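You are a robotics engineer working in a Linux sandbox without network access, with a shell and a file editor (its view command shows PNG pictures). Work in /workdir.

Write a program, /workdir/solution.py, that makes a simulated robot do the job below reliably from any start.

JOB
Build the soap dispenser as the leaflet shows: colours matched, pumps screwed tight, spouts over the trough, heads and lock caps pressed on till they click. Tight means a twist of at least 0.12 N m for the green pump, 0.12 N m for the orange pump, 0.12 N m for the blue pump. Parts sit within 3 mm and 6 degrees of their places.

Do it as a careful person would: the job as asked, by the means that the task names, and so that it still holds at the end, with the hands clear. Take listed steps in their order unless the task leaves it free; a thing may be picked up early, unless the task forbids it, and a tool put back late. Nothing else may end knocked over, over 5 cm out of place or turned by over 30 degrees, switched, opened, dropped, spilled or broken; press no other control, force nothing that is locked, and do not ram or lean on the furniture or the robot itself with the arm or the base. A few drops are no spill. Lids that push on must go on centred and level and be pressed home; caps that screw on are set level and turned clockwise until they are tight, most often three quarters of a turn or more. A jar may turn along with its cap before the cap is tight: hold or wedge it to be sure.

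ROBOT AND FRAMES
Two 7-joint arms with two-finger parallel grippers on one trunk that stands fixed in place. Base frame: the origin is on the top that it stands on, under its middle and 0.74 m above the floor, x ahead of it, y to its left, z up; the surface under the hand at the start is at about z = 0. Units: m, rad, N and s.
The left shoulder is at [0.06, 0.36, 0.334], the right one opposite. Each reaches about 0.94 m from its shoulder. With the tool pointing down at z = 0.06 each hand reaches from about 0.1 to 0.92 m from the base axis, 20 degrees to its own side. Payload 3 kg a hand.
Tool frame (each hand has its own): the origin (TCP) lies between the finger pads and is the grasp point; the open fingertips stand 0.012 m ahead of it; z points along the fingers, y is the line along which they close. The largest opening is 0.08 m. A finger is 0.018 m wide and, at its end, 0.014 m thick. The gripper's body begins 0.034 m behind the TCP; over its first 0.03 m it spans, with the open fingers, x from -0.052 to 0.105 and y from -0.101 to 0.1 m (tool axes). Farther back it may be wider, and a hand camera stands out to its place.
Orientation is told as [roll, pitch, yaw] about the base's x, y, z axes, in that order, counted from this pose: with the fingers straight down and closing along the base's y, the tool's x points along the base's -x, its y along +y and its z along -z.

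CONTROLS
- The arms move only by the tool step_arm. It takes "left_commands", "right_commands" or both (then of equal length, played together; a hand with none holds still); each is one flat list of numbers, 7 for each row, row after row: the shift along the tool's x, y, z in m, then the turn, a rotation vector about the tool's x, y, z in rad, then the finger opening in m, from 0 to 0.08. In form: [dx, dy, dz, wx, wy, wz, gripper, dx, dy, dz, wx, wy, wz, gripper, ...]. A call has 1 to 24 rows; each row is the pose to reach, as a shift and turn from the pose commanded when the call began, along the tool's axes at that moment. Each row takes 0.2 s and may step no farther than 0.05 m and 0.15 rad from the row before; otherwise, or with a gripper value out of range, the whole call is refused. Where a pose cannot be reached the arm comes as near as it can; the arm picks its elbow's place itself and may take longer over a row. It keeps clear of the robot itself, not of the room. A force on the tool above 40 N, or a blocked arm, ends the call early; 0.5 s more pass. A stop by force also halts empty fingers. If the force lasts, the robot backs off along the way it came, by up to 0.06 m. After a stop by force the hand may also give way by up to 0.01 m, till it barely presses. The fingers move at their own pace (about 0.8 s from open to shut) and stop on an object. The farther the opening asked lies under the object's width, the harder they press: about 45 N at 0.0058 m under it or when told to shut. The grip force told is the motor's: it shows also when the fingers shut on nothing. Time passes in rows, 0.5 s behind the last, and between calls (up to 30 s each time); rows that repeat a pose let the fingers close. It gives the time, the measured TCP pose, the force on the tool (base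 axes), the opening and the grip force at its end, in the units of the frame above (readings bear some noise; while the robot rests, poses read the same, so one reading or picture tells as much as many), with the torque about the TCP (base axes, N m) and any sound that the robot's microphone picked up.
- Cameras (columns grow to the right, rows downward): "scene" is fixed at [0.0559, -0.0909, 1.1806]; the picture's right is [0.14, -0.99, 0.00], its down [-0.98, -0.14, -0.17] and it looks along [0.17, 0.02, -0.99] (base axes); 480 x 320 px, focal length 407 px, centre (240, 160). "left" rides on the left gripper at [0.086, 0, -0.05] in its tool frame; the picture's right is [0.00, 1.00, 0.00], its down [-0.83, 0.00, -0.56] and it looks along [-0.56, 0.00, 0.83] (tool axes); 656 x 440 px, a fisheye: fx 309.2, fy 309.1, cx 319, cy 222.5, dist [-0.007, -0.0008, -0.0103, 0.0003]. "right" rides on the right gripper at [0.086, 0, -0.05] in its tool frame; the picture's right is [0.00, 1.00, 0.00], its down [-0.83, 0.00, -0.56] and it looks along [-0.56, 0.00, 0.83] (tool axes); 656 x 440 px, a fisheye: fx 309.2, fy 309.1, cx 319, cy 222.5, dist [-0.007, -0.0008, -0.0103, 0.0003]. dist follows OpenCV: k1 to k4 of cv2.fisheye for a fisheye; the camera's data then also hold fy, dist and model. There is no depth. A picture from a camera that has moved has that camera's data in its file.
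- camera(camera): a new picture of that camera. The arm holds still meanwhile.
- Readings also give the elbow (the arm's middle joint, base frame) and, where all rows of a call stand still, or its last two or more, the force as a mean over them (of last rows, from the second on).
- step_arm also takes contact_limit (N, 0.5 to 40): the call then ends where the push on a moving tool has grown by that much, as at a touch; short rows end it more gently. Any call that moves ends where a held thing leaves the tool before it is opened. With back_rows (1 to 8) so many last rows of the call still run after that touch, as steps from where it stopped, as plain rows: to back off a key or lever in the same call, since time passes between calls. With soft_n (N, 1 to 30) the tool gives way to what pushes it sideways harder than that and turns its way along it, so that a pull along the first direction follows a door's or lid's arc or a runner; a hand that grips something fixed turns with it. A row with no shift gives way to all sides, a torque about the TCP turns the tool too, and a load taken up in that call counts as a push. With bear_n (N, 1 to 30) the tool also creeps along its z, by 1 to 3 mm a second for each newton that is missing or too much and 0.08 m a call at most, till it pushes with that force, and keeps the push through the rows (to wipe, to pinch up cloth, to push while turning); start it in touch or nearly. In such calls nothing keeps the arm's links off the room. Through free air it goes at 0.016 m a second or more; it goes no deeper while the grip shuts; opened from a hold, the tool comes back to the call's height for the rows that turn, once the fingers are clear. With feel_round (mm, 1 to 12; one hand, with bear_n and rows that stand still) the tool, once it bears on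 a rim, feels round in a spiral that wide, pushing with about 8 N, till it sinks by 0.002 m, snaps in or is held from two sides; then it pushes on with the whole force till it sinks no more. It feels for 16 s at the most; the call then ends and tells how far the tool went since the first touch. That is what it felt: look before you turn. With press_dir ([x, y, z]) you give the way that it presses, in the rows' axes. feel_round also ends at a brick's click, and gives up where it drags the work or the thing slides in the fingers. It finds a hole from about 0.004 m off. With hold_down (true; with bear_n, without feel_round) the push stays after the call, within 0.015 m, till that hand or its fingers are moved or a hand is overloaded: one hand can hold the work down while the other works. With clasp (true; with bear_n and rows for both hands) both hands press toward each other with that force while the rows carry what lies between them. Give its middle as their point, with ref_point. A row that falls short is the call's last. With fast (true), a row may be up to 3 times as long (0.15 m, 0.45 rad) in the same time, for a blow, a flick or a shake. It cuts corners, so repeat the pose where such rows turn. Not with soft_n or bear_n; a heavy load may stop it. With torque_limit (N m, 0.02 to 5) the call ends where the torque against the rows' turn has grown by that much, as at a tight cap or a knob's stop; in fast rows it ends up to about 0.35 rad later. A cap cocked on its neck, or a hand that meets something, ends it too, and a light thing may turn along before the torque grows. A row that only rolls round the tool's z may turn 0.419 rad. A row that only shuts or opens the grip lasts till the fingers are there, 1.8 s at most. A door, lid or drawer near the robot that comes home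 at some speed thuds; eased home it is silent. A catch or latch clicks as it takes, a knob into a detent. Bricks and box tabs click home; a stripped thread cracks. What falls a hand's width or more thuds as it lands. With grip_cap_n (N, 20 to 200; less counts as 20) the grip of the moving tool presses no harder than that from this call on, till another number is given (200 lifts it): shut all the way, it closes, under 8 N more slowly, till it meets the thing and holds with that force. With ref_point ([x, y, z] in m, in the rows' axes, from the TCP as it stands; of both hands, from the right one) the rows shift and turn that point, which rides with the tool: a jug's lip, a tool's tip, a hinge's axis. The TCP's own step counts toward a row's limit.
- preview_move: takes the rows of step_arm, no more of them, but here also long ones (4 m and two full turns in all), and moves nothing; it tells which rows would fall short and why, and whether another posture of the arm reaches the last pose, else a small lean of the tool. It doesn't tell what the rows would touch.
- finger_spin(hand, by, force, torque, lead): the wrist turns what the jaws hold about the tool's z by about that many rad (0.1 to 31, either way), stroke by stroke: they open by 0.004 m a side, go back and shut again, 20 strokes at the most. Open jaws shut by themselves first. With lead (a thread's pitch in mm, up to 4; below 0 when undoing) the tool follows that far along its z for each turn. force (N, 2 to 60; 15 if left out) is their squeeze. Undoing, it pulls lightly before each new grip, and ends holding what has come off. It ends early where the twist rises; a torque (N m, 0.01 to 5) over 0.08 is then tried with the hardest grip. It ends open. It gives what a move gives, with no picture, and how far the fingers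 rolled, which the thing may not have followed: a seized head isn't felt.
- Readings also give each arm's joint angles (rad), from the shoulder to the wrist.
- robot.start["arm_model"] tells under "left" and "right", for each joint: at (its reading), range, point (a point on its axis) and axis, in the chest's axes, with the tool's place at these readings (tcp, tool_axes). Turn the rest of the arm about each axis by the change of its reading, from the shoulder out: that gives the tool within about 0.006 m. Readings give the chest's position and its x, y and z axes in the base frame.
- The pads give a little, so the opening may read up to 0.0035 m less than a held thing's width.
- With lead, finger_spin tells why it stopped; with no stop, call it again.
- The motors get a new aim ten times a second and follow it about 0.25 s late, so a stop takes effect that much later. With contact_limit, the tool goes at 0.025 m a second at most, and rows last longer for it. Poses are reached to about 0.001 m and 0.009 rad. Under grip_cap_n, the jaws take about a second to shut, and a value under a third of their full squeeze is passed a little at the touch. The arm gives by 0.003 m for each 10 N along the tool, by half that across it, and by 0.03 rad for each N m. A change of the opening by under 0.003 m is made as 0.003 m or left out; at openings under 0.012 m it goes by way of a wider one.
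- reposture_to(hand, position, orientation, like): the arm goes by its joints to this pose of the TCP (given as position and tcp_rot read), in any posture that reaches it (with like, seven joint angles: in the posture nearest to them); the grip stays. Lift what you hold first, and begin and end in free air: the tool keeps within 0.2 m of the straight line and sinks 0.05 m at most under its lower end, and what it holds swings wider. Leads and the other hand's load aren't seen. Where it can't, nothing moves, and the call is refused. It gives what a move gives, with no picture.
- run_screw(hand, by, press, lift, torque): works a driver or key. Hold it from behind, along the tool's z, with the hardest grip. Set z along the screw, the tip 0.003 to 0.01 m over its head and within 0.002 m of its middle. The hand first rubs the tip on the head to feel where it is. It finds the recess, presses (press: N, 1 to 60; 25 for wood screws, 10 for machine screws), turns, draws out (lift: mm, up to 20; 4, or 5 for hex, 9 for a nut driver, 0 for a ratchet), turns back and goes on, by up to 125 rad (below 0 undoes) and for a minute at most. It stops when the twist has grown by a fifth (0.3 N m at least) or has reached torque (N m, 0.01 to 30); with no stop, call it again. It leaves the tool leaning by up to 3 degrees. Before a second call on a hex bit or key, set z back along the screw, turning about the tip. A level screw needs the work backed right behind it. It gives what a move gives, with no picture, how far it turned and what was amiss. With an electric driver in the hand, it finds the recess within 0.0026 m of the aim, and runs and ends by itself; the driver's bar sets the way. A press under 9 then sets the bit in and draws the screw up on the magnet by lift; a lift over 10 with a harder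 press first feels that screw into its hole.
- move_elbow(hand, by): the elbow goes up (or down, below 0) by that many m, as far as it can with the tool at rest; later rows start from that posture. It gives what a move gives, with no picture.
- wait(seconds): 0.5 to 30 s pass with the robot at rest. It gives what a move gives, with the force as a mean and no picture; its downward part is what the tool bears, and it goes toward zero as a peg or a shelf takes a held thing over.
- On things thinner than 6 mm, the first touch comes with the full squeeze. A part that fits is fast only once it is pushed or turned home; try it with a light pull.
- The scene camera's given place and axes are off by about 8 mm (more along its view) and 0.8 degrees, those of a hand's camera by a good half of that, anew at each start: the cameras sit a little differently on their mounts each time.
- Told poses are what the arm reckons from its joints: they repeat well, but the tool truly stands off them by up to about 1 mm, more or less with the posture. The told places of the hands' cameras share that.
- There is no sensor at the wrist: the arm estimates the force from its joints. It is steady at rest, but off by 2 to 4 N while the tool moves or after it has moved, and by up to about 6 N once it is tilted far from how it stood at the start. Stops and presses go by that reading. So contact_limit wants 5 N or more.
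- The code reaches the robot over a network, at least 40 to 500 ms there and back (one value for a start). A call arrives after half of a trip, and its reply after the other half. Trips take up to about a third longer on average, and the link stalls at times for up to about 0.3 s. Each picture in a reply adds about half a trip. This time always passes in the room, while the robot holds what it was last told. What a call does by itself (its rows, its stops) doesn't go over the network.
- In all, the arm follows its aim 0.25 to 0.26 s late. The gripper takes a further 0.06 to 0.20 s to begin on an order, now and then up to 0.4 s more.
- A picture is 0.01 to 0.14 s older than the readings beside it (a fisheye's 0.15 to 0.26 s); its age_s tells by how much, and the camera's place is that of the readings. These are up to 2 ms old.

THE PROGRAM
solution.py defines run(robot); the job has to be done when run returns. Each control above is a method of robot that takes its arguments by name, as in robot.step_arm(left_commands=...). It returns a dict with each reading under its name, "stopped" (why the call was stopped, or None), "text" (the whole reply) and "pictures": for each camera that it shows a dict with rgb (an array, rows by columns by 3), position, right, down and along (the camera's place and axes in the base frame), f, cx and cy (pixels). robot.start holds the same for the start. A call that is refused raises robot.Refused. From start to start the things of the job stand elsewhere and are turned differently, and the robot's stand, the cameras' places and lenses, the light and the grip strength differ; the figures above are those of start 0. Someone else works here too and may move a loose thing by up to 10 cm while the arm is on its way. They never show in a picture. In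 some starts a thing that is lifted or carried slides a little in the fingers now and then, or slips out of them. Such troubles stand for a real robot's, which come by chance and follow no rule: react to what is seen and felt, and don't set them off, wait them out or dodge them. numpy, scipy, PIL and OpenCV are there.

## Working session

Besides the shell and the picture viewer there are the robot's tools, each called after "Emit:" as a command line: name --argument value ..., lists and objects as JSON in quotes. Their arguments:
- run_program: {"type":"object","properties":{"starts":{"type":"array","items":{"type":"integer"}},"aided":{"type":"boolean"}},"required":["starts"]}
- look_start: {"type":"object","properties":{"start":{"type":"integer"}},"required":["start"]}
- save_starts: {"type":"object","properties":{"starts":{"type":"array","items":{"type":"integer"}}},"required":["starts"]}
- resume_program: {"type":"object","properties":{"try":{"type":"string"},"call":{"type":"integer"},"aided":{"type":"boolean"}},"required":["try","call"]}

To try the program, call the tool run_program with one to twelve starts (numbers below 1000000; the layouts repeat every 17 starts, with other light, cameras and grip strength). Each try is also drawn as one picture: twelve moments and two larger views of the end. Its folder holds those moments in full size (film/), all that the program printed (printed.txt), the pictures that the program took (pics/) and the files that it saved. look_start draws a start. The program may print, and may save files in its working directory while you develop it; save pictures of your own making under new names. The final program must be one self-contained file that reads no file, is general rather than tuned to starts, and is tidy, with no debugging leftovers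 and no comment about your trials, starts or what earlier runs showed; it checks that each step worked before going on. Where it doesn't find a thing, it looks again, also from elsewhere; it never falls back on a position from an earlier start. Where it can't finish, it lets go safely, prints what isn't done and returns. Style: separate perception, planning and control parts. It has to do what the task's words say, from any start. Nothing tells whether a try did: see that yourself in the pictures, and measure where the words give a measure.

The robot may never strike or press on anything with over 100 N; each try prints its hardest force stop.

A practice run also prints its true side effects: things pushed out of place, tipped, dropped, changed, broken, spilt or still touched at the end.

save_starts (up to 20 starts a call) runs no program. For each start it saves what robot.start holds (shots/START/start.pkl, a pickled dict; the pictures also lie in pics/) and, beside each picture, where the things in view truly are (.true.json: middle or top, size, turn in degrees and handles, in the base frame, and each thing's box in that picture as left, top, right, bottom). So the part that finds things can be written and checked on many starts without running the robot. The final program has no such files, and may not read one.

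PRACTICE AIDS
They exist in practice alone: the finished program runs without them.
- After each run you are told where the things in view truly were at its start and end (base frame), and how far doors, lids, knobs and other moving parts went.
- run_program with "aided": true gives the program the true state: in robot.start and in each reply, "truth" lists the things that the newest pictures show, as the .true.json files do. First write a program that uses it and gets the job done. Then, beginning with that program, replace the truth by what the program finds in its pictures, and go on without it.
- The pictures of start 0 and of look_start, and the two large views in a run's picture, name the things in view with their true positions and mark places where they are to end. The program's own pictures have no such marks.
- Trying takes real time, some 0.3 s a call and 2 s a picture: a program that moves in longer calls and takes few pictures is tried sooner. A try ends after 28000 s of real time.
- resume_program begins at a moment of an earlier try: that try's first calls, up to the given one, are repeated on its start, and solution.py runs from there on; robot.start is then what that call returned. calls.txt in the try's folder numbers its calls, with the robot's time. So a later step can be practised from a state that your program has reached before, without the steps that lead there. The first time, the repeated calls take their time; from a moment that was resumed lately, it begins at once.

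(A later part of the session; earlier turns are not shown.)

```bash
cd /workdir && cat src/e_view.py src/f_find.py
```

```text
# ======================================================================================
# Perception: pictures and the fit of shapes to their edges
# ======================================================================================

# Logarithms of red and of blue over green, counted from those of the table top.
TINTS = {"table": (0, 0), "green": (-0.22, -0.35), "orange": (0.52, -0.66), "blue": (-0.34, 0.4),
         "wood": (0.26, -0.16), "grey": (0.11, 0.09)}


def likeness(tints, name):
    """From 0 to 1: how much nearer the tints lie to the named one than to any other."""
    away = {key: np.hypot(tints[..., 0] - red, tints[..., 1] - blue) for key, (red, blue) in TINTS.items()}
    own = away.pop(name)
    other = np.min(list(away.values()), 0)
    return np.clip(0.5 + (other - own) / (other + own), 0, 1)


@dataclass
class Camera:
    """What is learnt about a hand camera: its pose in the tool's frame and the tint in which it shows the table."""
    mount: np.ndarray
    table_tint: np.ndarray


class View:
    """One picture of a hand camera, with the tool's pose, the finger opening and the arms' places at that moment."""

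    def __init__(self, picture, tool, opening, camera, balls):
        self.size = np.array(picture["rgb"].shape[1::-1])
        self.focal = np.array([picture["f"], picture.get("fy", picture["f"])])
        self.centre = np.array([picture["cx"], picture["cy"]])
        self.distortion = picture["dist"]
        self.tool, self.camera, self.balls = tool, camera, balls
        self.hand = Boxes.joined([fingers(opening).grown(1.5 * MM), PALM[:1]])
        rgb = picture["rgb"].astype(np.float32) + 4
        self.image = cv2.GaussianBlur(16 * np.sqrt(rgb), (0, 0), 0.6)
        logs = np.log(cv2.GaussianBlur(rgb, (0, 0), 0.8))
        self.raw_tint = logs[..., ::2] - logs[..., 1:2]

    @property
    def pose(self):
        return self.tool @ self.camera.mount

    def likeness(self, pixels, name):
        return likeness(sample(self.raw_tint, pixels) - self.camera.table_tint, name)

    def pixels(self, rays):
        """Where directions in the camera's frame lie in the fisheye picture."""
        radius = np.hypot(rays[..., 0], rays[..., 1]) + 1e-12
        angle = np.arctan2(radius, rays[..., 2])
        bent = angle * np.polyval([*self.distortion[::-1], 1], np.minimum(angle, 1.3) ** 2)
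        return rays[..., :2] * (bent / radius)[..., None] * self.focal + self.centre

    def project(self, points):
        return self.pixels(apply(inverse(self.pose), points))

    def within(self, pixels, border=4):
        return ((np.linalg.norm(pixels - self.centre, axis=-1) < 1.03 * self.focal[0] - border)
                & np.all((pixels > border) & (pixels < self.size - 1 - border), -1))

    def hidden(self, points, scenery=()):
        """Which points lie behind the robot or behind one of the things."""
        eye = self.pose[:3, 3]
        rays, depth = unit(points - eye), np.linalg.norm(points - eye, axis=1)
        near, far, _ = self.hand.at(self.tool).depths(eye, rays)
        hidden = np.any((near < far) & (near > 0) & (near < depth), 0)
        centres, radii = self.balls[:, :3] - eye, self.balls[:, 3]
        along = rays @ centres.T
        hidden |= np.any((along > radii) & (along < depth[:, None]) & (np.sum(centres ** 2, 1) - along ** 2 < radii ** 2), 1)
        for thing in scenery:
            near, far, _ = thing.kind.shape.outline.at(thing.pose).depths(eye, rays)
            crossing = np.flatnonzero((near[0] < np.minimum(far[0], depth)) & ~hidden)
            if len(crossing):
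                local = inverse(thing.pose)
                first = thing.kind.shape.cast(apply(local, eye), rays[crossing] @ local[:3, :3].T)[0]
                hidden[crossing] = first < depth[crossing] - 1.5 * MM
        return hidden

    def clear(self):
        """Mask of the pixels that show the room and not the robot or the rim of the lens."""
        pixels = 4.0 * np.stack(np.meshgrid(*map(np.arange, self.size // 4)), -1) + 1.5
        bent = (pixels - self.centre) / self.focal
        angle = np.linalg.norm(bent, axis=-1, keepdims=True)
        rays = np.concatenate([unit(bent) * np.sin(angle), np.cos(angle)], -1)
        clear = self.within(pixels) & ~self.hidden(apply(self.pose, 3 * rays.reshape(-1, 3))).reshape(pixels.shape[:2])
        return cv2.resize(ndimage.binary_erosion(clear).astype(np.float32), tuple(self.size))

    def classes(self):
        """Each clear pixel's likeness to each of the tints, from 0 to 255."""
        tints = self.raw_tint - self.camera.table_tint
        return np.stack([255 * self.clear * likeness(tints, name) for name in TINTS], -1).astype(np.uint8)


def sample(image, pixels):
    flat = pixels.reshape(-1, 2).astype(np.float32)
    rows = np.resize(flat, (len(flat) // 1024 + 1, 1024, 2))
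    values = cv2.remap(image, rows, None, cv2.INTER_LINEAR).reshape((-1,) + image.shape[2:])
    return values[:len(flat)].reshape(pixels.shape[:-1] + image.shape[2:])


class EdgeScan:
    """The picture's contrast across each visible edge point of a thing, over a range of pixels to both sides."""

    STEP = 0.5
    FAINT = 1.5

    def __init__(self, thing, place, view, scenery, reach):
        self.view = view
        shape, pixel = thing.kind.shape, 1 / view.focal[0]
        to_camera = inverse(view.pose) @ place
        eye = inverse(to_camera)[:3, 3]
        points, tangents = shape.edges(eye)
        depth, rays = np.linalg.norm(points - eye, axis=1), unit(points - eye)
        across = np.cross(rays, tangents)
        shown = (np.linalg.norm(across, axis=1) > 0.25) & view.within(view.pixels(apply(to_camera, points)))
        across = unit(across)
        depths, upward, coloured = np.swapaxes([shape.cast(eye, rays + side * pixel * across) for side in (1, -1)], 0, 1)
        outline = np.isinf(depths).any(0)
        beyond = np.minimum(depths, 9) - depth
        slant = 2 * MM + 0.012 * np.sqrt(depth)
        shown &= (beyond.min(0) > -slant) & (np.abs(beyond).min(0) < slant)
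        shown &= (upward[0] != upward[1]) | (coloured[0] != coloured[1]) | (np.abs(beyond[0] - beyond[1]) > slant)
        for side in (-1, 1):
            beside = points[shown] + side * 2 * pixel * (across * depth[:, None])[shown]
            shown[shown] = ~view.hidden(apply(place, beside), scenery)
        brighter = np.where(upward[0] != upward[1], upward[0] - upward[1], np.sign(beyond[1] - beyond[0]) * upward[0])
        brighter = (brighter * thing.kind.matte * ~outline * coloured.all(0))[shown, None]

        self.points = apply(place, points[shown])
        self.pull = (across / (depth * pixel)[:, None])[shown] @ place[:3, :3].T
        steps = np.arange(-math.ceil(reach) - 3, math.ceil(reach) + 3.1, self.STEP)
        self.offsets = steps[4:-4]
        rays, across = (vectors[shown] @ to_camera[:3, :3].T for vectors in (rays, across))
        lines = rays[:, None] + pixel * steps[:, None] * across[:, None]
        along = pixel * np.cross(across, rays)[:, None]
        profile = np.mean([sample(view.image, view.pixels(lines + shift * along)) for shift in (-1.5, 0, 1.5)], 0)
        slope = profile[:, 5:-3] - profile[:, 3:-5]
        self.contrast = np.where(brighter != 0, np.maximum(0, slope.sum(2) * brighter / math.sqrt(3)),
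                                 np.linalg.norm(slope, axis=2))
        self.trust = np.ones_like(self.contrast)
        if thing.colour:
            alike = view.likeness(view.pixels(lines), thing.colour)
            for seen, wanted in zip((alike[:, 8:], alike[:, :-8]), coloured[:, shown, None]):
                self.trust *= np.where(wanted, 0.05 + 0.95 * seen, 1 - 0.8 * seen)

    def jacobian(self, pivot):
        """Pixels that each edge point moves across its edge for a small shift and turn in the pivot's frame."""
        points, pull = apply(inverse(pivot), self.points), self.pull @ pivot[:3, :3]
        return np.c_[pull, np.cross(points, pull)]

    def score(self, moves, blur):
        """Contrast under the edges for each column of moves."""
        soft = self.trust * np.sqrt(np.maximum(self.contrast - self.FAINT, 0))
        soft = ndimage.gaussian_filter1d(soft, blur / self.STEP, axis=1)
        index = np.clip(np.round((moves - self.offsets[0]) / self.STEP).astype(int), 0, len(self.offsets) - 1)
        return np.take_along_axis(soft, index, 1).sum(0)

    def peaks(self, expected, window):
        """Offset of the likeliest edge near the expected one at each point, and its weight."""
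        before, here, after = self.contrast[:, :-2], self.contrast[:, 1:-1], self.contrast[:, 2:]
        nearness = np.exp(-0.5 * ((self.offsets[1:-1] - expected[:, None]) / window) ** 2)
        merit = (here >= after) & (here > before) & (here > self.FAINT)
        merit = merit * np.minimum(here, 15 + 0.2 * here) * nearness * self.trust[:, 1:-1]
        best, each = merit.argmax(1), np.arange(len(merit))
        a, b, c = before[each, best], here[each, best], after[each, best]
        offset = self.offsets[1 + best] + 0.5 * self.STEP * (a - c) / np.minimum(a - 2 * b + c, -1e-6)
        return offset, np.minimum(b / 8, 1) * self.trust[each, 1 + best] * (merit[each, best] > 0)


@dataclass
class Fit:
    pose: np.ndarray
    support: float   # share of the visible edge points that lie on an edge of the pictures
    count: int       # number of visible edge points


def spread(x=0.0, y=0.0, z=0.0, roll=0.0, pitch=0.0, yaw=0.0):
    """How far a pose may be off, in millimetres and degrees."""
    return np.r_[MM * np.array([x, y, z]), np.radians([roll, pitch, yaw])]


def settle(scans, jacobian, move, drift, window):
    """Robust least squares for the move (in units of its spread) that lays the edges on those of the pictures."""
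    cuts = np.cumsum([len(scan.points) for scan in scans])[:-1]
    found = [scan.peaks(expected, window) for scan, expected in zip(scans, np.split(jacobian @ move, cuts))]
    offsets, strength = (np.concatenate(column) for column in zip(*found))
    for _ in range(6):
        weights = strength / (1 + ((offsets - jacobian @ move) / (0.15 + 0.25 * window)) ** 2)
        weighted = jacobian.T * weights
        move = np.linalg.solve(weighted @ jacobian + np.eye(len(move)), weighted @ offsets - drift)
    return move, (strength > 0.15) & (np.abs(offsets - jacobian @ move) < 0.9)


def search(scans, jacobians, reach):
    """The move (in units of its spread) with the most contrast under the edges: at random, then axis by axis."""
    def best_of(moves, blur):
        scores = sum(scan.score(jacobian @ moves, max(0.7, blur)) for scan, jacobian in zip(scans, jacobians))
        return moves[:, np.argmax(scores - 0.15 * np.sum(moves ** 2, 0))]

    trials = np.c_[np.zeros(6), np.random.default_rng(0).normal(size=(6, 1200))]
    move = best_of(trials, reach / 15)
    move = best_of(move[:, None] + 0.3 * trials, reach / 40)
    for axis in (0, 1, 2, 3, 4, 5) * 2:
        moves = np.tile(move[:, None], 122)
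        moves[axis, 1:] = np.linspace(-3, 3, 121)
        move = best_of(moves, 0.7)
    return move


def fit(thing, guess, views, play, scenery=(), pivot=None):
    """Pose of a thing near the guess that best explains the views. The play is told in the pivot's frame."""
    pivot = guess if pivot is None else pivot
    drift, place = np.zeros(6), guess
    for stage, window in enumerate((2.0, 1.6, 1.1)):
        scans = [EdgeScan(thing, place, view, scenery, 4) for view in views]
        jacobians = [scan.jacobian(pivot) * play for scan in scans]
        jacobian, move = np.vstack(jacobians), np.zeros(6)
        if len(jacobian) < 12:
            return Fit(guess, 0.0, 0)
        reach = min(60, 2.8 * np.linalg.norm(jacobian, axis=1).max())
        if stage == 0 and reach > 4:
            scans = [EdgeScan(thing, place, view, scenery, reach) for view in views]
            move = search(scans, jacobians, reach)
        move, agreed = settle(scans, jacobian, move, drift, window)
        drift += move
        place = pivot @ pose(*np.split(drift * play, 2)) @ inverse(pivot) @ guess
    return Fit(place, float(agreed.mean()), len(agreed))


def calibrate(thing, guess, views, scenery):
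    """The true mount of the views' camera, found together with the pose of a thing that they all show."""
    camera = views[0].camera
    play = np.r_[spread(6, 6, 1.5, 0.3, 0.3, 2), spread(5, 5, 10, 0.7, 0.7, 0.7)]
    told, drift, place = camera.mount, np.zeros(12), guess
    alone = [fit(thing, guess, [view], spread(6, 6, 7, 0.7, 0.7, 1.5), scenery) for view in views]
    for stage, window in enumerate((3.0, 2.2, 1.6, 1.1, 1.1)):
        scans = [EdgeScan(thing, place, view, scenery, 30 if stage == 0 else 5) for view in views]
        jacobians = [np.c_[scan.jacobian(guess), -scan.jacobian(scan.view.pose)] * play for scan in scans]
        jacobian, move = np.vstack(jacobians), np.zeros(12)
        if stage == 0:
            steps = [inverse(guess) @ found.pose for found in alone]
            seen = np.concatenate([scan.jacobian(guess) @ np.r_[step[:3, 3], turn_of(step)] for scan, step in zip(scans, steps)])
            for _ in range(8):
                weighted = jacobian.T / (1 + (seen - jacobian @ move) ** 2)
                move = np.linalg.solve(weighted @ jacobian + np.eye(12), weighted @ seen)
        move, agreed = settle(scans, jacobian, move, drift, window)
        drift += move
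        steps = np.split(drift * play, 4)
        place = guess @ pose(*steps[:2])
        camera.mount = told @ pose(*steps[2:])
    mount, camera.mount = camera.mount, told
    return Fit(place, float(agreed.mean()), len(agreed)), mount
# ======================================================================================
# Perception: finding things on the table
# ======================================================================================

def table_tint(views):
    """The commonest tint that the views show on the table in front of the robot."""
    points = np.stack(np.meshgrid(np.arange(0.1, 0.6, 0.004), np.arange(-0.45, 0.45, 0.004), [0.0]), -1).reshape(-1, 3)
    tints = np.vstack([sample(view.raw_tint, pixels)[sample(view.clear, pixels) > 0.99]
                       for view in views for pixels in [view.project(points)]])
    tint = np.median(tints, 0)
    for radius in (0.1, 0.06, 0.04, 0.03, 0.03):
        tint = tints[np.linalg.norm(tints - tint, axis=1) < radius].mean(0)
    return tint


def top_heights(kind, place, cells):
    """Height of a thing's top over each of the table's points; minus infinity beside the thing."""
    eye, local = np.r_[place[:2, 3], 50], inverse(place)
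    rays = unit(np.c_[cells.reshape(-1, 2), np.zeros(cells.size // 2)] - eye)
    depths = kind.shape.cast(apply(local, eye), rays @ local[:3, :3].T)[0]
    return (eye[2] + depths * rays[:, 2]).reshape(cells.shape[:-1])


class Survey:
    """What several views show of a part of the table, laid on level planes and seen from above."""

    CELL = 2.5 * MM

    def __init__(self, views, low=(-0.15, -0.95), high=(0.85, 1.05)):
        self.views = views
        self.cells = np.stack(np.meshgrid(*(np.arange(a, b, self.CELL) for a, b in zip(low, high)), indexing="ij"), -1)
        self.layers = {}

    def layer(self, height):
        """For each tint, the share of the views that show it at each point of the plane. Near views count more."""
        height = round(height / (3 * MM)) * 3 * MM
        if height not in self.layers:
            points = np.dstack([self.cells, np.full(self.cells.shape[:2], height)]).astype(np.float32)
            shown, weights = 0, 1e-3
            for view in self.views:
                rays = apply(inverse(view.pose).astype(np.float32), points)
                pixels, weight = view.pixels(rays).astype(np.float32), np.sum(rays ** 2, -1, keepdims=True) ** -1.5
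                shown += weight * cv2.remap(view.classes, pixels, None, cv2.INTER_LINEAR)
                weights += weight * cv2.remap(view.clear, pixels, None, cv2.INTER_LINEAR)[..., None]
            self.layers[height] = dict(zip(TINTS, np.moveaxis(shown / (255 * weights), -1, 0).astype(np.float16)))
        return self.layers[height]

    def walls(self):
        """The walls ahead and on the left, which stand where the table ends."""
        table = self.layer(0)["table"] > 0.75
        xs, ys = self.cells[:, 0, 0], self.cells[0, :, 1]
        ends = []
        for places, shares in ((xs, table[:, abs(ys) < 0.5].mean(1)), (ys, table[(xs > 0.1) & (xs < 0.7)].mean(0))):
            beyond = places[(places > 0.48) & (shares < 0.08)]
            ends.append(beyond.min(initial=places[-1]))
        return Boxes.spanning([((ends[0], 2), (-2, 2), (0, 2)), ((-2, 2), (ends[1], 2), (0, 2))])

    def matches(self, thing, rest, known, count=2):
        """The poses at which the footprint of the thing, resting so, best matches its tint; each with its score."""
        kind = thing.kind
        low, high = kind.shape.outline.at(rest).bounds()
        reach = math.hypot(*np.maximum(-low[0], high[0])[:2])
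        half = math.ceil(reach / self.CELL) + 6
        steps = self.CELL * np.arange(-3 * half, 3 * half + 1) / 3
        tops = top_heights(kind, rest, np.stack(np.meshgrid(steps, steps, indexing="ij"), -1))
        level = max(0.0, np.percentile(tops[tops > 0], 10) - 4 * MM)
        away = ndimage.distance_transform_edt(tops < level) * self.CELL / 3
        inside, around = away == 0, (away > 2 * MM) & (away < 11 * MM)
        template = cv2.blur(9 * (inside / inside.sum() - around / around.sum()), (3, 3))

        layer = self.layer(level)
        evidence = np.maximum(layer[thing.colour or kind.tint] - layer["table"], 0).astype(np.float32)
        evidence[self.covered(known, level)] = 0
        period = 2 * math.pi / kind.turns
        turns = 1 if kind.turns == ROUND else math.ceil(period * reach / max(3 * MM, reach / 30))
        best, yaws = np.full(evidence.shape, -1.0, np.float32), np.zeros(evidence.shape)
        for yaw in np.arange(turns) * period / turns:
            turn = cv2.getRotationMatrix2D((3 * half, 3 * half), math.degrees(yaw), 1)
            scores = cv2.filter2D(evidence, -1, cv2.warpAffine(template, turn, template.shape)[::3, ::3],
                                  borderType=cv2.BORDER_CONSTANT)
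            yaws[scores > best] = yaw
            best = np.maximum(best, scores)
        peaks = np.argwhere((best == ndimage.maximum_filter(best, 9)) & (best > 0.08))
        peaks = sorted(map(tuple, peaks), key=lambda peak: -best[peak])[:count]
        return [(float(best[peak]), planar(*self.cells[peak], 0, yaws[peak]) @ rest) for peak in peaks]

    def covered(self, boxes, height):
        """Mask of the points over or in the boxes that reach up to about that height."""
        mask = np.zeros(self.cells.shape[:2], np.uint8)
        for place, half in zip(boxes.poses, boxes.halves):
            corners = apply(place, np.array(list(itertools.product((-1, 1), repeat=3))) * half)
            if corners[:, 2].max() > height:
                outline = cv2.convexHull(np.round((corners[:, :2] - self.cells[0, 0]) / self.CELL).astype(np.int32))
                cv2.fillConvexPoly(mask, outline[..., ::-1].copy(), 1)
        return mask > 0

    def nearest(self, place, count=4):
        """The views that show a place best."""
        def merit(view):
            return sample(view.clear, view.project(place[None, :3, 3]))[0] / distance(view.pose, place)

        return sorted(self.views, key=merit)[-count:]

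    def find(self, thing, scenery, play, rests=None):
        """The likeliest pose of the thing and the belief in it, from 0 to 1."""
        known = Boxes.joined([ROBOT_FEET] + [other.kind.shape.outline.at(other.pose) for other in scenery])
        matches = [match for rest in rests or thing.kind.rests for match in self.matches(thing, rest, known)]
        best = 0.0, None
        for score, place in sorted(matches, key=lambda match: -match[0]):
            if score > best[0]:
                found = fit(thing, place, self.nearest(place), play, scenery, planar(*place[:3, 3]))
                if score * found.support > best[0]:
                    best = score * found.support, found.pose
        return best
```

```bash
cd /workdir && cat src/g_plan.py src/h_control.py
```

```text
# ======================================================================================
# Planning: free space, postures, paths and transfers
# ======================================================================================

# Balls that cover the arm: link, centre in the link's frame, radius (mm).
BALLS = np.array([
    (0, 0, 0, 60, 85), (0, -60, 0, 50, 85), (0, 0, 0, 140, 68), (1, 0, 0, -130, 65), (1, 0, -30, -60, 65),
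    (1, 0, -70, 0, 64), (1, 0, 0, 0, 64), (2, 0, 0, 70, 64), (2, 0, -60, 35, 62), (2, 0, -120, 0, 62),
    (2, 0, -180, 0, 62), (3, 0, 0, -90, 60), (3, 40, 25, -45, 58), (3, 83, 55, 0, 58), (4, 0, 0, 0, 58),
    (4, 0, 0, 55, 58), (4, -40, 45, 25, 58), (4, -83, 95, 0, 60), (5, 0, 0, -230, 60), (5, 0, 40, -180, 50),
    (5, 0, 75, -130, 38), (5, 0, 85, -75, 40), (5, 0, 80, 0, 54), (5, 0, 30, 0, 54), (6, 0, 0, 0, 54),
    (6, 45, 0, 0, 50), (6, 88, 35, 0, 50), (6, 88, -12, 0, 50), (7, 0, 0, 70, 48)])
BALL_LINKS, BALL_CENTRES, BALL_RADII = BALLS[:, 0], MM * BALLS[:, 1:4], MM * BALLS[:, 4]
TRUNK_BALLS, MOVING_BALLS, WRIST_BALLS, ARM_BALLS = slice(0, 10), slice(5, None), slice(20, None), slice(0, 21)

ROBOT_FITTINGS = Boxes.spanning(
    [((-0.09, 0.135), (side * 0.26, side * 0.46), (0, 0.02)) for side in (-1, 1)]
    + [((-0.055, 0.055), (-0.055, 0.055), (0, 0.06)), ((-0.07, 0.055), (-0.035, 0.035), (0, 0.11)),
       ((-0.2, -0.005), (-0.035, 0.035), (0, 1.2))])
ROBOT_FEET = Boxes.joined([ROBOT_FITTINGS, Boxes.spanning([((-0.03, 0.13), (side * 0.285, side * 0.435), (0, 0.4)) for side in (-1, 1)])])
TABLE = Boxes.spanning([((-2, 2), (-2, 2), (-1, 0))])

FINGER_GAP = 0.0008     # least room at work: for the fingers,
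PALM_GAP = 0.004        # for the rest of the hand,
LINK_GAP = 0.02         # and for the arm
TRAVEL_GAP = 0.025      # room wanted round the hand and its load on the way
JOINT_SLACK = 0.05
PARK = np.array([0, -0.55, 0, -1.75, 0, 1.2, math.pi / 4])
PEER = np.array([0, -0.4, 0, -1.9, 0, 0.95, math.pi / 4])
DOWNWARD = 0.6          # pitch of the tool at which its camera looks straight down


def ball_centres(frames):
    links = frames[..., BALL_LINKS, :3, :]
    return (links[..., :3] @ BALL_CENTRES[:, :, None])[..., 0] + links[..., 3]


class World:
    """Everything that is known about the table, the things on it and the two arms."""

    def __init__(self):
        self.stand = Thing(STAND)
        self.parts = kit()
        self.fixtures = []
        self.room = Boxes.spanning([])
        self.postures = {}

    @property
    def things(self):
        return [thing for thing in [self.stand, *self.parts, *self.fixtures] if thing.pose is not None]

    @property
    def balls(self):
        """Centres and radii of the balls that cover both arms."""
        return np.vstack([np.c_[ball_centres(ARMS[hand].frames(self.postures[hand])), BALL_RADII] for hand in HANDS])

    def besides(self, *things):
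        return [thing for thing in self.things if thing not in things]

    def part(self, kind, colour=""):
        return next(part for part in self.parts if part.kind is kind and part.colour == colour)

    def move_stand(self, place):
        """Moves the stand, and with it the parts that sit on it."""
        step = place @ inverse(self.stand.pose)
        for thing in [self.stand] + [part for part in self.parts if part.seated]:
            thing.pose = step @ thing.pose


class Space:
    """The free space of one arm among the given things."""

    def __init__(self, world, hand, things):
        self.arm = ARMS[hand]
        self.posture = world.postures[hand]
        other = HANDS[hand == "left"]
        frames = ARMS[other].frames(world.postures[other])
        other_links = Boxes([pose(centre) for centre in ball_centres(frames)], 0.9 * BALL_RADII[:, None])
        room = [TABLE, ROBOT_FITTINGS, world.room, other_links, PALM.at(frames[-1]), fingers(WIDEST).at(frames[-1])]
        self.obstacles = Boxes.joined(room + [thing.hull for thing in things])

    def gap(self, boxes, tools, enough=TRAVEL_GAP):
        """Room round boxes that ride with the tool, at each of the tool's poses."""
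        return boxes.at(np.asarray(tools)).gaps_to(self.obstacles, enough).min(-1)

    def lets_work(self, tools, opening):
        return self.gap(PALM, tools, 0.01).min() > PALM_GAP and self.gap(fingers(opening), tools, 0.003).min() > FINGER_GAP

    def arm_gap(self, frames, boxes):
        """Room to spare round the links, and between the arm and its own hand."""
        centres = ball_centres(frames)
        moving, radii = centres[..., MOVING_BALLS, :], BALL_RADII[MOVING_BALLS]
        low, high = self.obstacles.bounds()
        cloud, margin = moving.reshape(-1, len(radii), 3), radii[:, None] + LINK_GAP + 0.03
        within = (low[:, None] < cloud.max(0) + margin) & (high[:, None] > cloud.min(0) - margin)
        near = self.obstacles[within.all(2).any(1)]
        to_room = (near.gaps_to_points(moving).min(-1, initial=1) - radii).min(-1) - LINK_GAP
        to_hand = (boxes.at(frames[..., -1, :, :]).gaps_to_points(centres[..., ARM_BALLS, :]).min(-1)
                   - BALL_RADII[ARM_BALLS]).min(-1) - 0.008
        apart = np.linalg.norm(centres[..., WRIST_BALLS, None, :] - centres[..., None, TRUNK_BALLS, :], axis=-1)
        to_trunk = (apart - BALL_RADII[WRIST_BALLS, None] - BALL_RADII[TRUNK_BALLS]).min((-1, -2)) - 0.008
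        return np.minimum(to_room, np.minimum(to_hand, to_trunk))

    def strain(self, postures):
        """How awkward the postures are: near a joint's limit, stretched out or twisted."""
        slack = np.maximum(self.arm.slack(postures), 0.01)
        stretch = np.maximum(postures[..., 3] + 1.5, 0)
        return 0.04 / slack + 1.2 * stretch ** 2 + 0.08 * postures[..., 2] ** 2 + 0.08 * postures[..., 4] ** 2

    def course(self, tools, boxes=PALM, postures=None):
        """The easiest way for the arm to carry the tool through the poses: its cost and its posture at each."""
        tools = densely(tools)
        postures = self.arm.postures(tools[0]) if postures is None else postures
        postures = postures[self.arm.slack(postures) > JOINT_SLACK]
        postures = postures[np.argsort(self.strain(postures))]
        tracks = postures[::max(1, len(postures) // 40), None]
        for tool in tools[1:]:
            if len(tracks):
                postures, reached = self.arm.follow(tracks[:, -1], tool)
                good = reached & (self.arm.slack(postures) > JOINT_SLACK) & (postures[:, 3] < -0.55)
                good &= np.abs(postures - tracks[:, -1]).max(1) < 0.5
                tracks = np.concatenate([tracks, postures[:, None]], 1)[good]
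        costs = self.strain(tracks).max(1) + 0.05 * np.abs(tracks[:, -1] - self.posture).max(1)
        best = None
        for first in range(0, len(tracks), 8):
            some = np.argsort(costs)[first:first + 8]
            if best and costs[some[0]] > best[0]:
                break
            gaps = self.arm_gap(self.arm.frames(tracks[some]), boxes).min(1)
            for index, gap in zip(some, gaps):
                cost = costs[index] + 15 * max(0, 0.03 - gap)
                if gap > 0 and (not best or cost < best[0]):
                    best = cost, tracks[index]
        return best

    def path(self, goal, boxes):
        """Postures that lead by straight joint moves from the present one to the goal, or None."""
        ends = self.arm.frames(np.array([self.posture, goal]))
        end_gaps = 0.7 * self.gap(boxes, ends[:, -1]) - 0.001
        link_gap = min(0, self.arm_gap(ends, boxes).min() - 0.002)

        def free(postures):
            frames = self.arm.frames(postures)
            away = np.linalg.norm(frames[:, None, -1, :3, 3] - ends[:, -1, :3, 3], axis=2)
            wanted = np.minimum((end_gaps + 0.1 * away).min(1), TRAVEL_GAP - 0.001)
            return (self.gap(boxes, frames[:, -1]) > wanted) & (self.arm_gap(frames, boxes) > link_gap)

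        @functools.cache
        def linked(i, j):
            count = 2 + int(np.abs(nodes[i] - nodes[j]).sum() / 0.04)
            postures = np.linspace(nodes[i], nodes[j], count)
            return free(postures[count // 8::max(1, count // 4)]).all() and free(postures).all()

        nodes = np.array([self.posture, goal])
        if linked(0, 1):
            return [goal]
        random = np.random.default_rng(0)
        vias = self.posture + random.uniform(-0.3, 1.3, (300, 1)).clip(0, 1) * (goal - self.posture)
        vias += random.uniform(0, 1, (300, 1)) * (PARK - vias) * (0.3, 1, 0.5, 1, 0.5, 1, 0.1)
        vias += random.uniform(0, 0.4, (300, 1)) * random.normal(size=(300, 7))
        vias = vias[self.arm.slack(vias) > 0.1]
        nodes = np.vstack([nodes, vias[free(vias)]])
        lengths = np.linalg.norm(nodes[:, None] - nodes, axis=2) + 0.3
        for _ in range(400):
            total, before = csgraph.dijkstra(lengths, indices=0, return_predecessors=True)
            if np.isinf(total[1]):
                break
            route = [1]
            while route[0]:
                route.insert(0, before[route[0]])
            blocked = next((step for step in zip(route, route[1:]) if not linked(*sorted(step))), None)
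            if blocked is None:
                return list(nodes[route[1:]])
            lengths[blocked] = lengths[blocked[::-1]] = 0
        return None


def densely(tools, step=0.02, turn=0.2):
    """The poses with more between them, on straight lines."""
    dense = [tools[0]]
    for a, b in zip(tools, tools[1:]):
        count = math.ceil(max(distance(a, b) / step, angle_between(a, b) / turn, 0.01))
        dense += [blend(a, b, share) for share in np.arange(1, count + 1) / count]
    return dense


def hand_boxes(opening, part=None, held=None):
    """Boxes round the hand and round the part that it holds, in the tool's frame."""
    return Boxes.joined([PALM, fingers(opening)] + ([part.kind.shape.hull.at(held)] if part else []))


@dataclass
class Visit:
    """How the hand comes to a part's place: the tool's poses from there outward, and the posture at the last."""
    place: np.ndarray
    tools: list
    posture: np.ndarray
    cost: float


@dataclass
class Transfer:
    hand: str
    grip: Grip
    take: Visit
    leave: Visit
    cost: float


def ways_out(tool, rise):
    """Ways from a working pose into free air: straight up first, then on along the fingers or upward."""
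    clear = raised(tool, rise + 0.006)
    back = -tool[:3, 2]
    for along, up in ((0.04, 0), (0.07, 0), (0, 0.05), (0.1, 0), (0.06, 0.06), (0, 0.1), (0.14, 0), (0.1, 0.08), (0.02, 0)):
        yield [tool, clear, shifted(clear, along * back + (0, 0, up))]


def visit(space, part, places, held, opening, rise):
    """The best visit to one of the places, for a part that lies at held in the tool's frame."""
    loaded = hand_boxes(opening, part, held)
    outer = Boxes.joined([loaded, fingers(WIDEST)])
    load = part.kind.shape.hull.at(held)
    best = None
    for place in places:
        tool = place @ inverse(held)
        if not space.lets_work([tool], opening) or not np.any(space.arm.slack(space.arm.postures(tool)) > JOINT_SLACK):
            continue
        options = []
        for tools in ways_out(tool, rise):
            room = space.gap(outer, tools[-1:])[0]
            if room > 0.008 and space.lets_work(densely(tools, 0.01), opening):
                if space.gap(load, densely(tools[1:], 0.01)[1:], 0.003).min() > 0.001:
                    options.append((40 * (TRAVEL_GAP - room) + 0.01 * len(options), len(options), tools))
                    if room >= TRAVEL_GAP and len(options) > 2:
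                        break
        crowding = 25 * (0.015 - space.gap(PALM, [tool], 0.015)[0]) + 100 * (0.003 - space.gap(fingers(opening), [tool], 0.003)[0])
        for cost, _, tools in sorted(options):
            if best and cost + crowding > best.cost:
                break
            course = space.course(tools, loaded)
            if course:
                cost += crowding + course[0]
                if not best or cost < best.cost:
                    best = Visit(place, tools, course[1][-1], cost)
                break
    return best


def alike(part, place):
    return [place @ turn for turn in part.kind.symmetries]


def transfer(world, part, start, goal, rise, things=None):
    """The cheapest way to carry the part from start to goal in one grip, or None."""
    things = world.besides(part) if things is None else things
    spaces = {hand: Space(world, hand, things) for hand in HANDS}
    best = None
    for grip in sorted(part.kind.grips, key=lambda grip: grip.cost):
        held = inverse(grip.tool)
        if PALM.gaps_to(part.kind.shape.hull.at(held), 0.01).min() < PALM_GAP:
            continue
        for hand, space in spaces.items():
            if best and grip.cost + 0.2 > best.cost:
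                return best
            take = visit(space, part, alike(part, start), held, grip.open, part.kind.lift)
            leave = take and visit(space, part, alike(part, goal), held, grip.open, rise)
            if leave and (not best or grip.cost + take.cost + leave.cost < best.cost):
                best = Transfer(hand, grip, take, leave, grip.cost + take.cost + leave.cost)
    return best


def sight(point, away, yaw, pitch, mount):
    """The tool's pose at which its camera looks at the point from that far."""
    tool = planar(yaw=yaw) @ pose(turn=(0, pitch, 0)) @ TOOL_DOWN
    return shifted(tool, point - apply(tool @ mount, (0, 0, away)))


def vantages(world, hand, tools, count, boxes):
    """Postures for the easiest of the tool's poses, in their order; poses without room are left out."""
    space = Space(world, hand, world.things)
    courses = [space.course([tool], boxes) for tool in tools if space.gap(boxes, [tool])[0] >= TRAVEL_GAP]
    courses = [course for course in courses if course]
    return [courses[index][1][-1] for index in sorted(np.argsort([cost for cost, _ in courses])[:count])]
# ======================================================================================
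# Control: one hand's moves, grip and camera
# ======================================================================================

class Trouble(Exception):
    """A step did not go as planned."""


def floats(values):
    return [float(value) for value in np.ravel(values)]


class Hand:
    """Drives one arm and keeps its latest readings."""

    def __init__(self, robot, world, name):
        self.robot, self.world, self.name = robot, world, name
        self.arm = ARMS[name]
        self.camera = None
        self._read(robot.start)
        self.aim = self.pose
        self.opening = min(WIDEST, self.width)
        self.part, self.held = None, None

    def _read(self, reply):
        def reading(key):
            return reply[f"{self.name}_{key}"]

        self.pose = pose(reading("position"), Rotation.from_euler("xyz", reading("tcp_rot")).as_rotvec()) @ TOOL_DOWN
        self.force, self.torque = np.array(reading("contact_force")), np.array(reading("torque"))
        self.width = reading("gripper_width")
        self.world.postures[self.name] = self.arm.from_readings(np.array(reading("joint angles")))
        self.stopped = reply.get("stopped")
        self.text = reply.get("text", "")
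        self.short = "out of reach" in self.text

    @property
    def boxes(self):
        return hand_boxes(self.width, self.part, self.held)

    def play(self, tools, **options):
        """Runs the tool through the poses, one row each. Tells whether it got to the end."""
        for first in range(0, len(tools), 24):
            steps = [inverse(self.aim) @ tool for tool in tools[first:first + 24]]
            rows = [[*step[:3, 3], *turn_of(step), self.opening] for step in steps]
            self._read(self.robot.step_arm(**{f"{self.name}_commands": floats(rows)}, **options))
            if self.stopped or self.short:
                self.aim = self.pose
                return False
            self.aim = self.aim @ pose(steps[-1][:3, 3], turn_of(steps[-1]))
        return True

    def move(self, *tools, step=0.025, **options):
        return self.play(densely([self.aim, *tools], step, 0.12)[1:], **options)

    def open_to(self, opening):
        self.opening = opening
        return self.play([self.aim])

    def swing(self, posture):
        """A straight move of the joints."""
        tool = self.arm.tool(posture)
        angles = Rotation.from_matrix((tool @ TOOL_DOWN)[:3, :3]).as_euler("xyz")
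        self._read(self.robot.reposture_to(hand=self.name, position=floats(tool[:3, 3]), orientation=floats(angles),
                                           like=floats(self.arm.to_readings(posture))))
        self.aim = self.pose if self.stopped else tool

    def travel(self, posture):
        """Goes to the posture round everything that is known."""
        path = Space(self.world, self.name, self.world.besides(self.part)).path(posture, self.boxes)
        if path is None:
            raise Trouble(f"the {self.name} arm finds no free path")
        for goal in path:
            start = self.world.postures[self.name]
            count = math.ceil(np.abs((goal - start)[:6]).max() / 0.9 + 0.01)
            for stop in np.linspace(start, goal, count + 1)[1:]:
                try:
                    self.swing(stop)
                except self.robot.Refused as refusal:
                    raise Trouble(f"the {self.name} arm refuses its path ({refusal})")
                if self.stopped:
                    raise Trouble(f"the {self.name} arm was stopped on its way ({self.stopped})")

    def rest(self, seconds=0.5):
        self._read(self.robot.wait(seconds=seconds))

    def look(self):
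        self.rest()
        picture = self.robot.camera(camera=self.name)["pictures"][self.name]
        if self.camera is None:
            axes = Rotation.from_matrix(np.c_[picture["right"], picture["down"], picture["along"]])
            self.camera = Camera(inverse(self.pose) @ pose(picture["position"], axes.as_rotvec()), np.zeros(2))
        return View(picture, self.pose, self.width, self.camera, self.world.balls)
```

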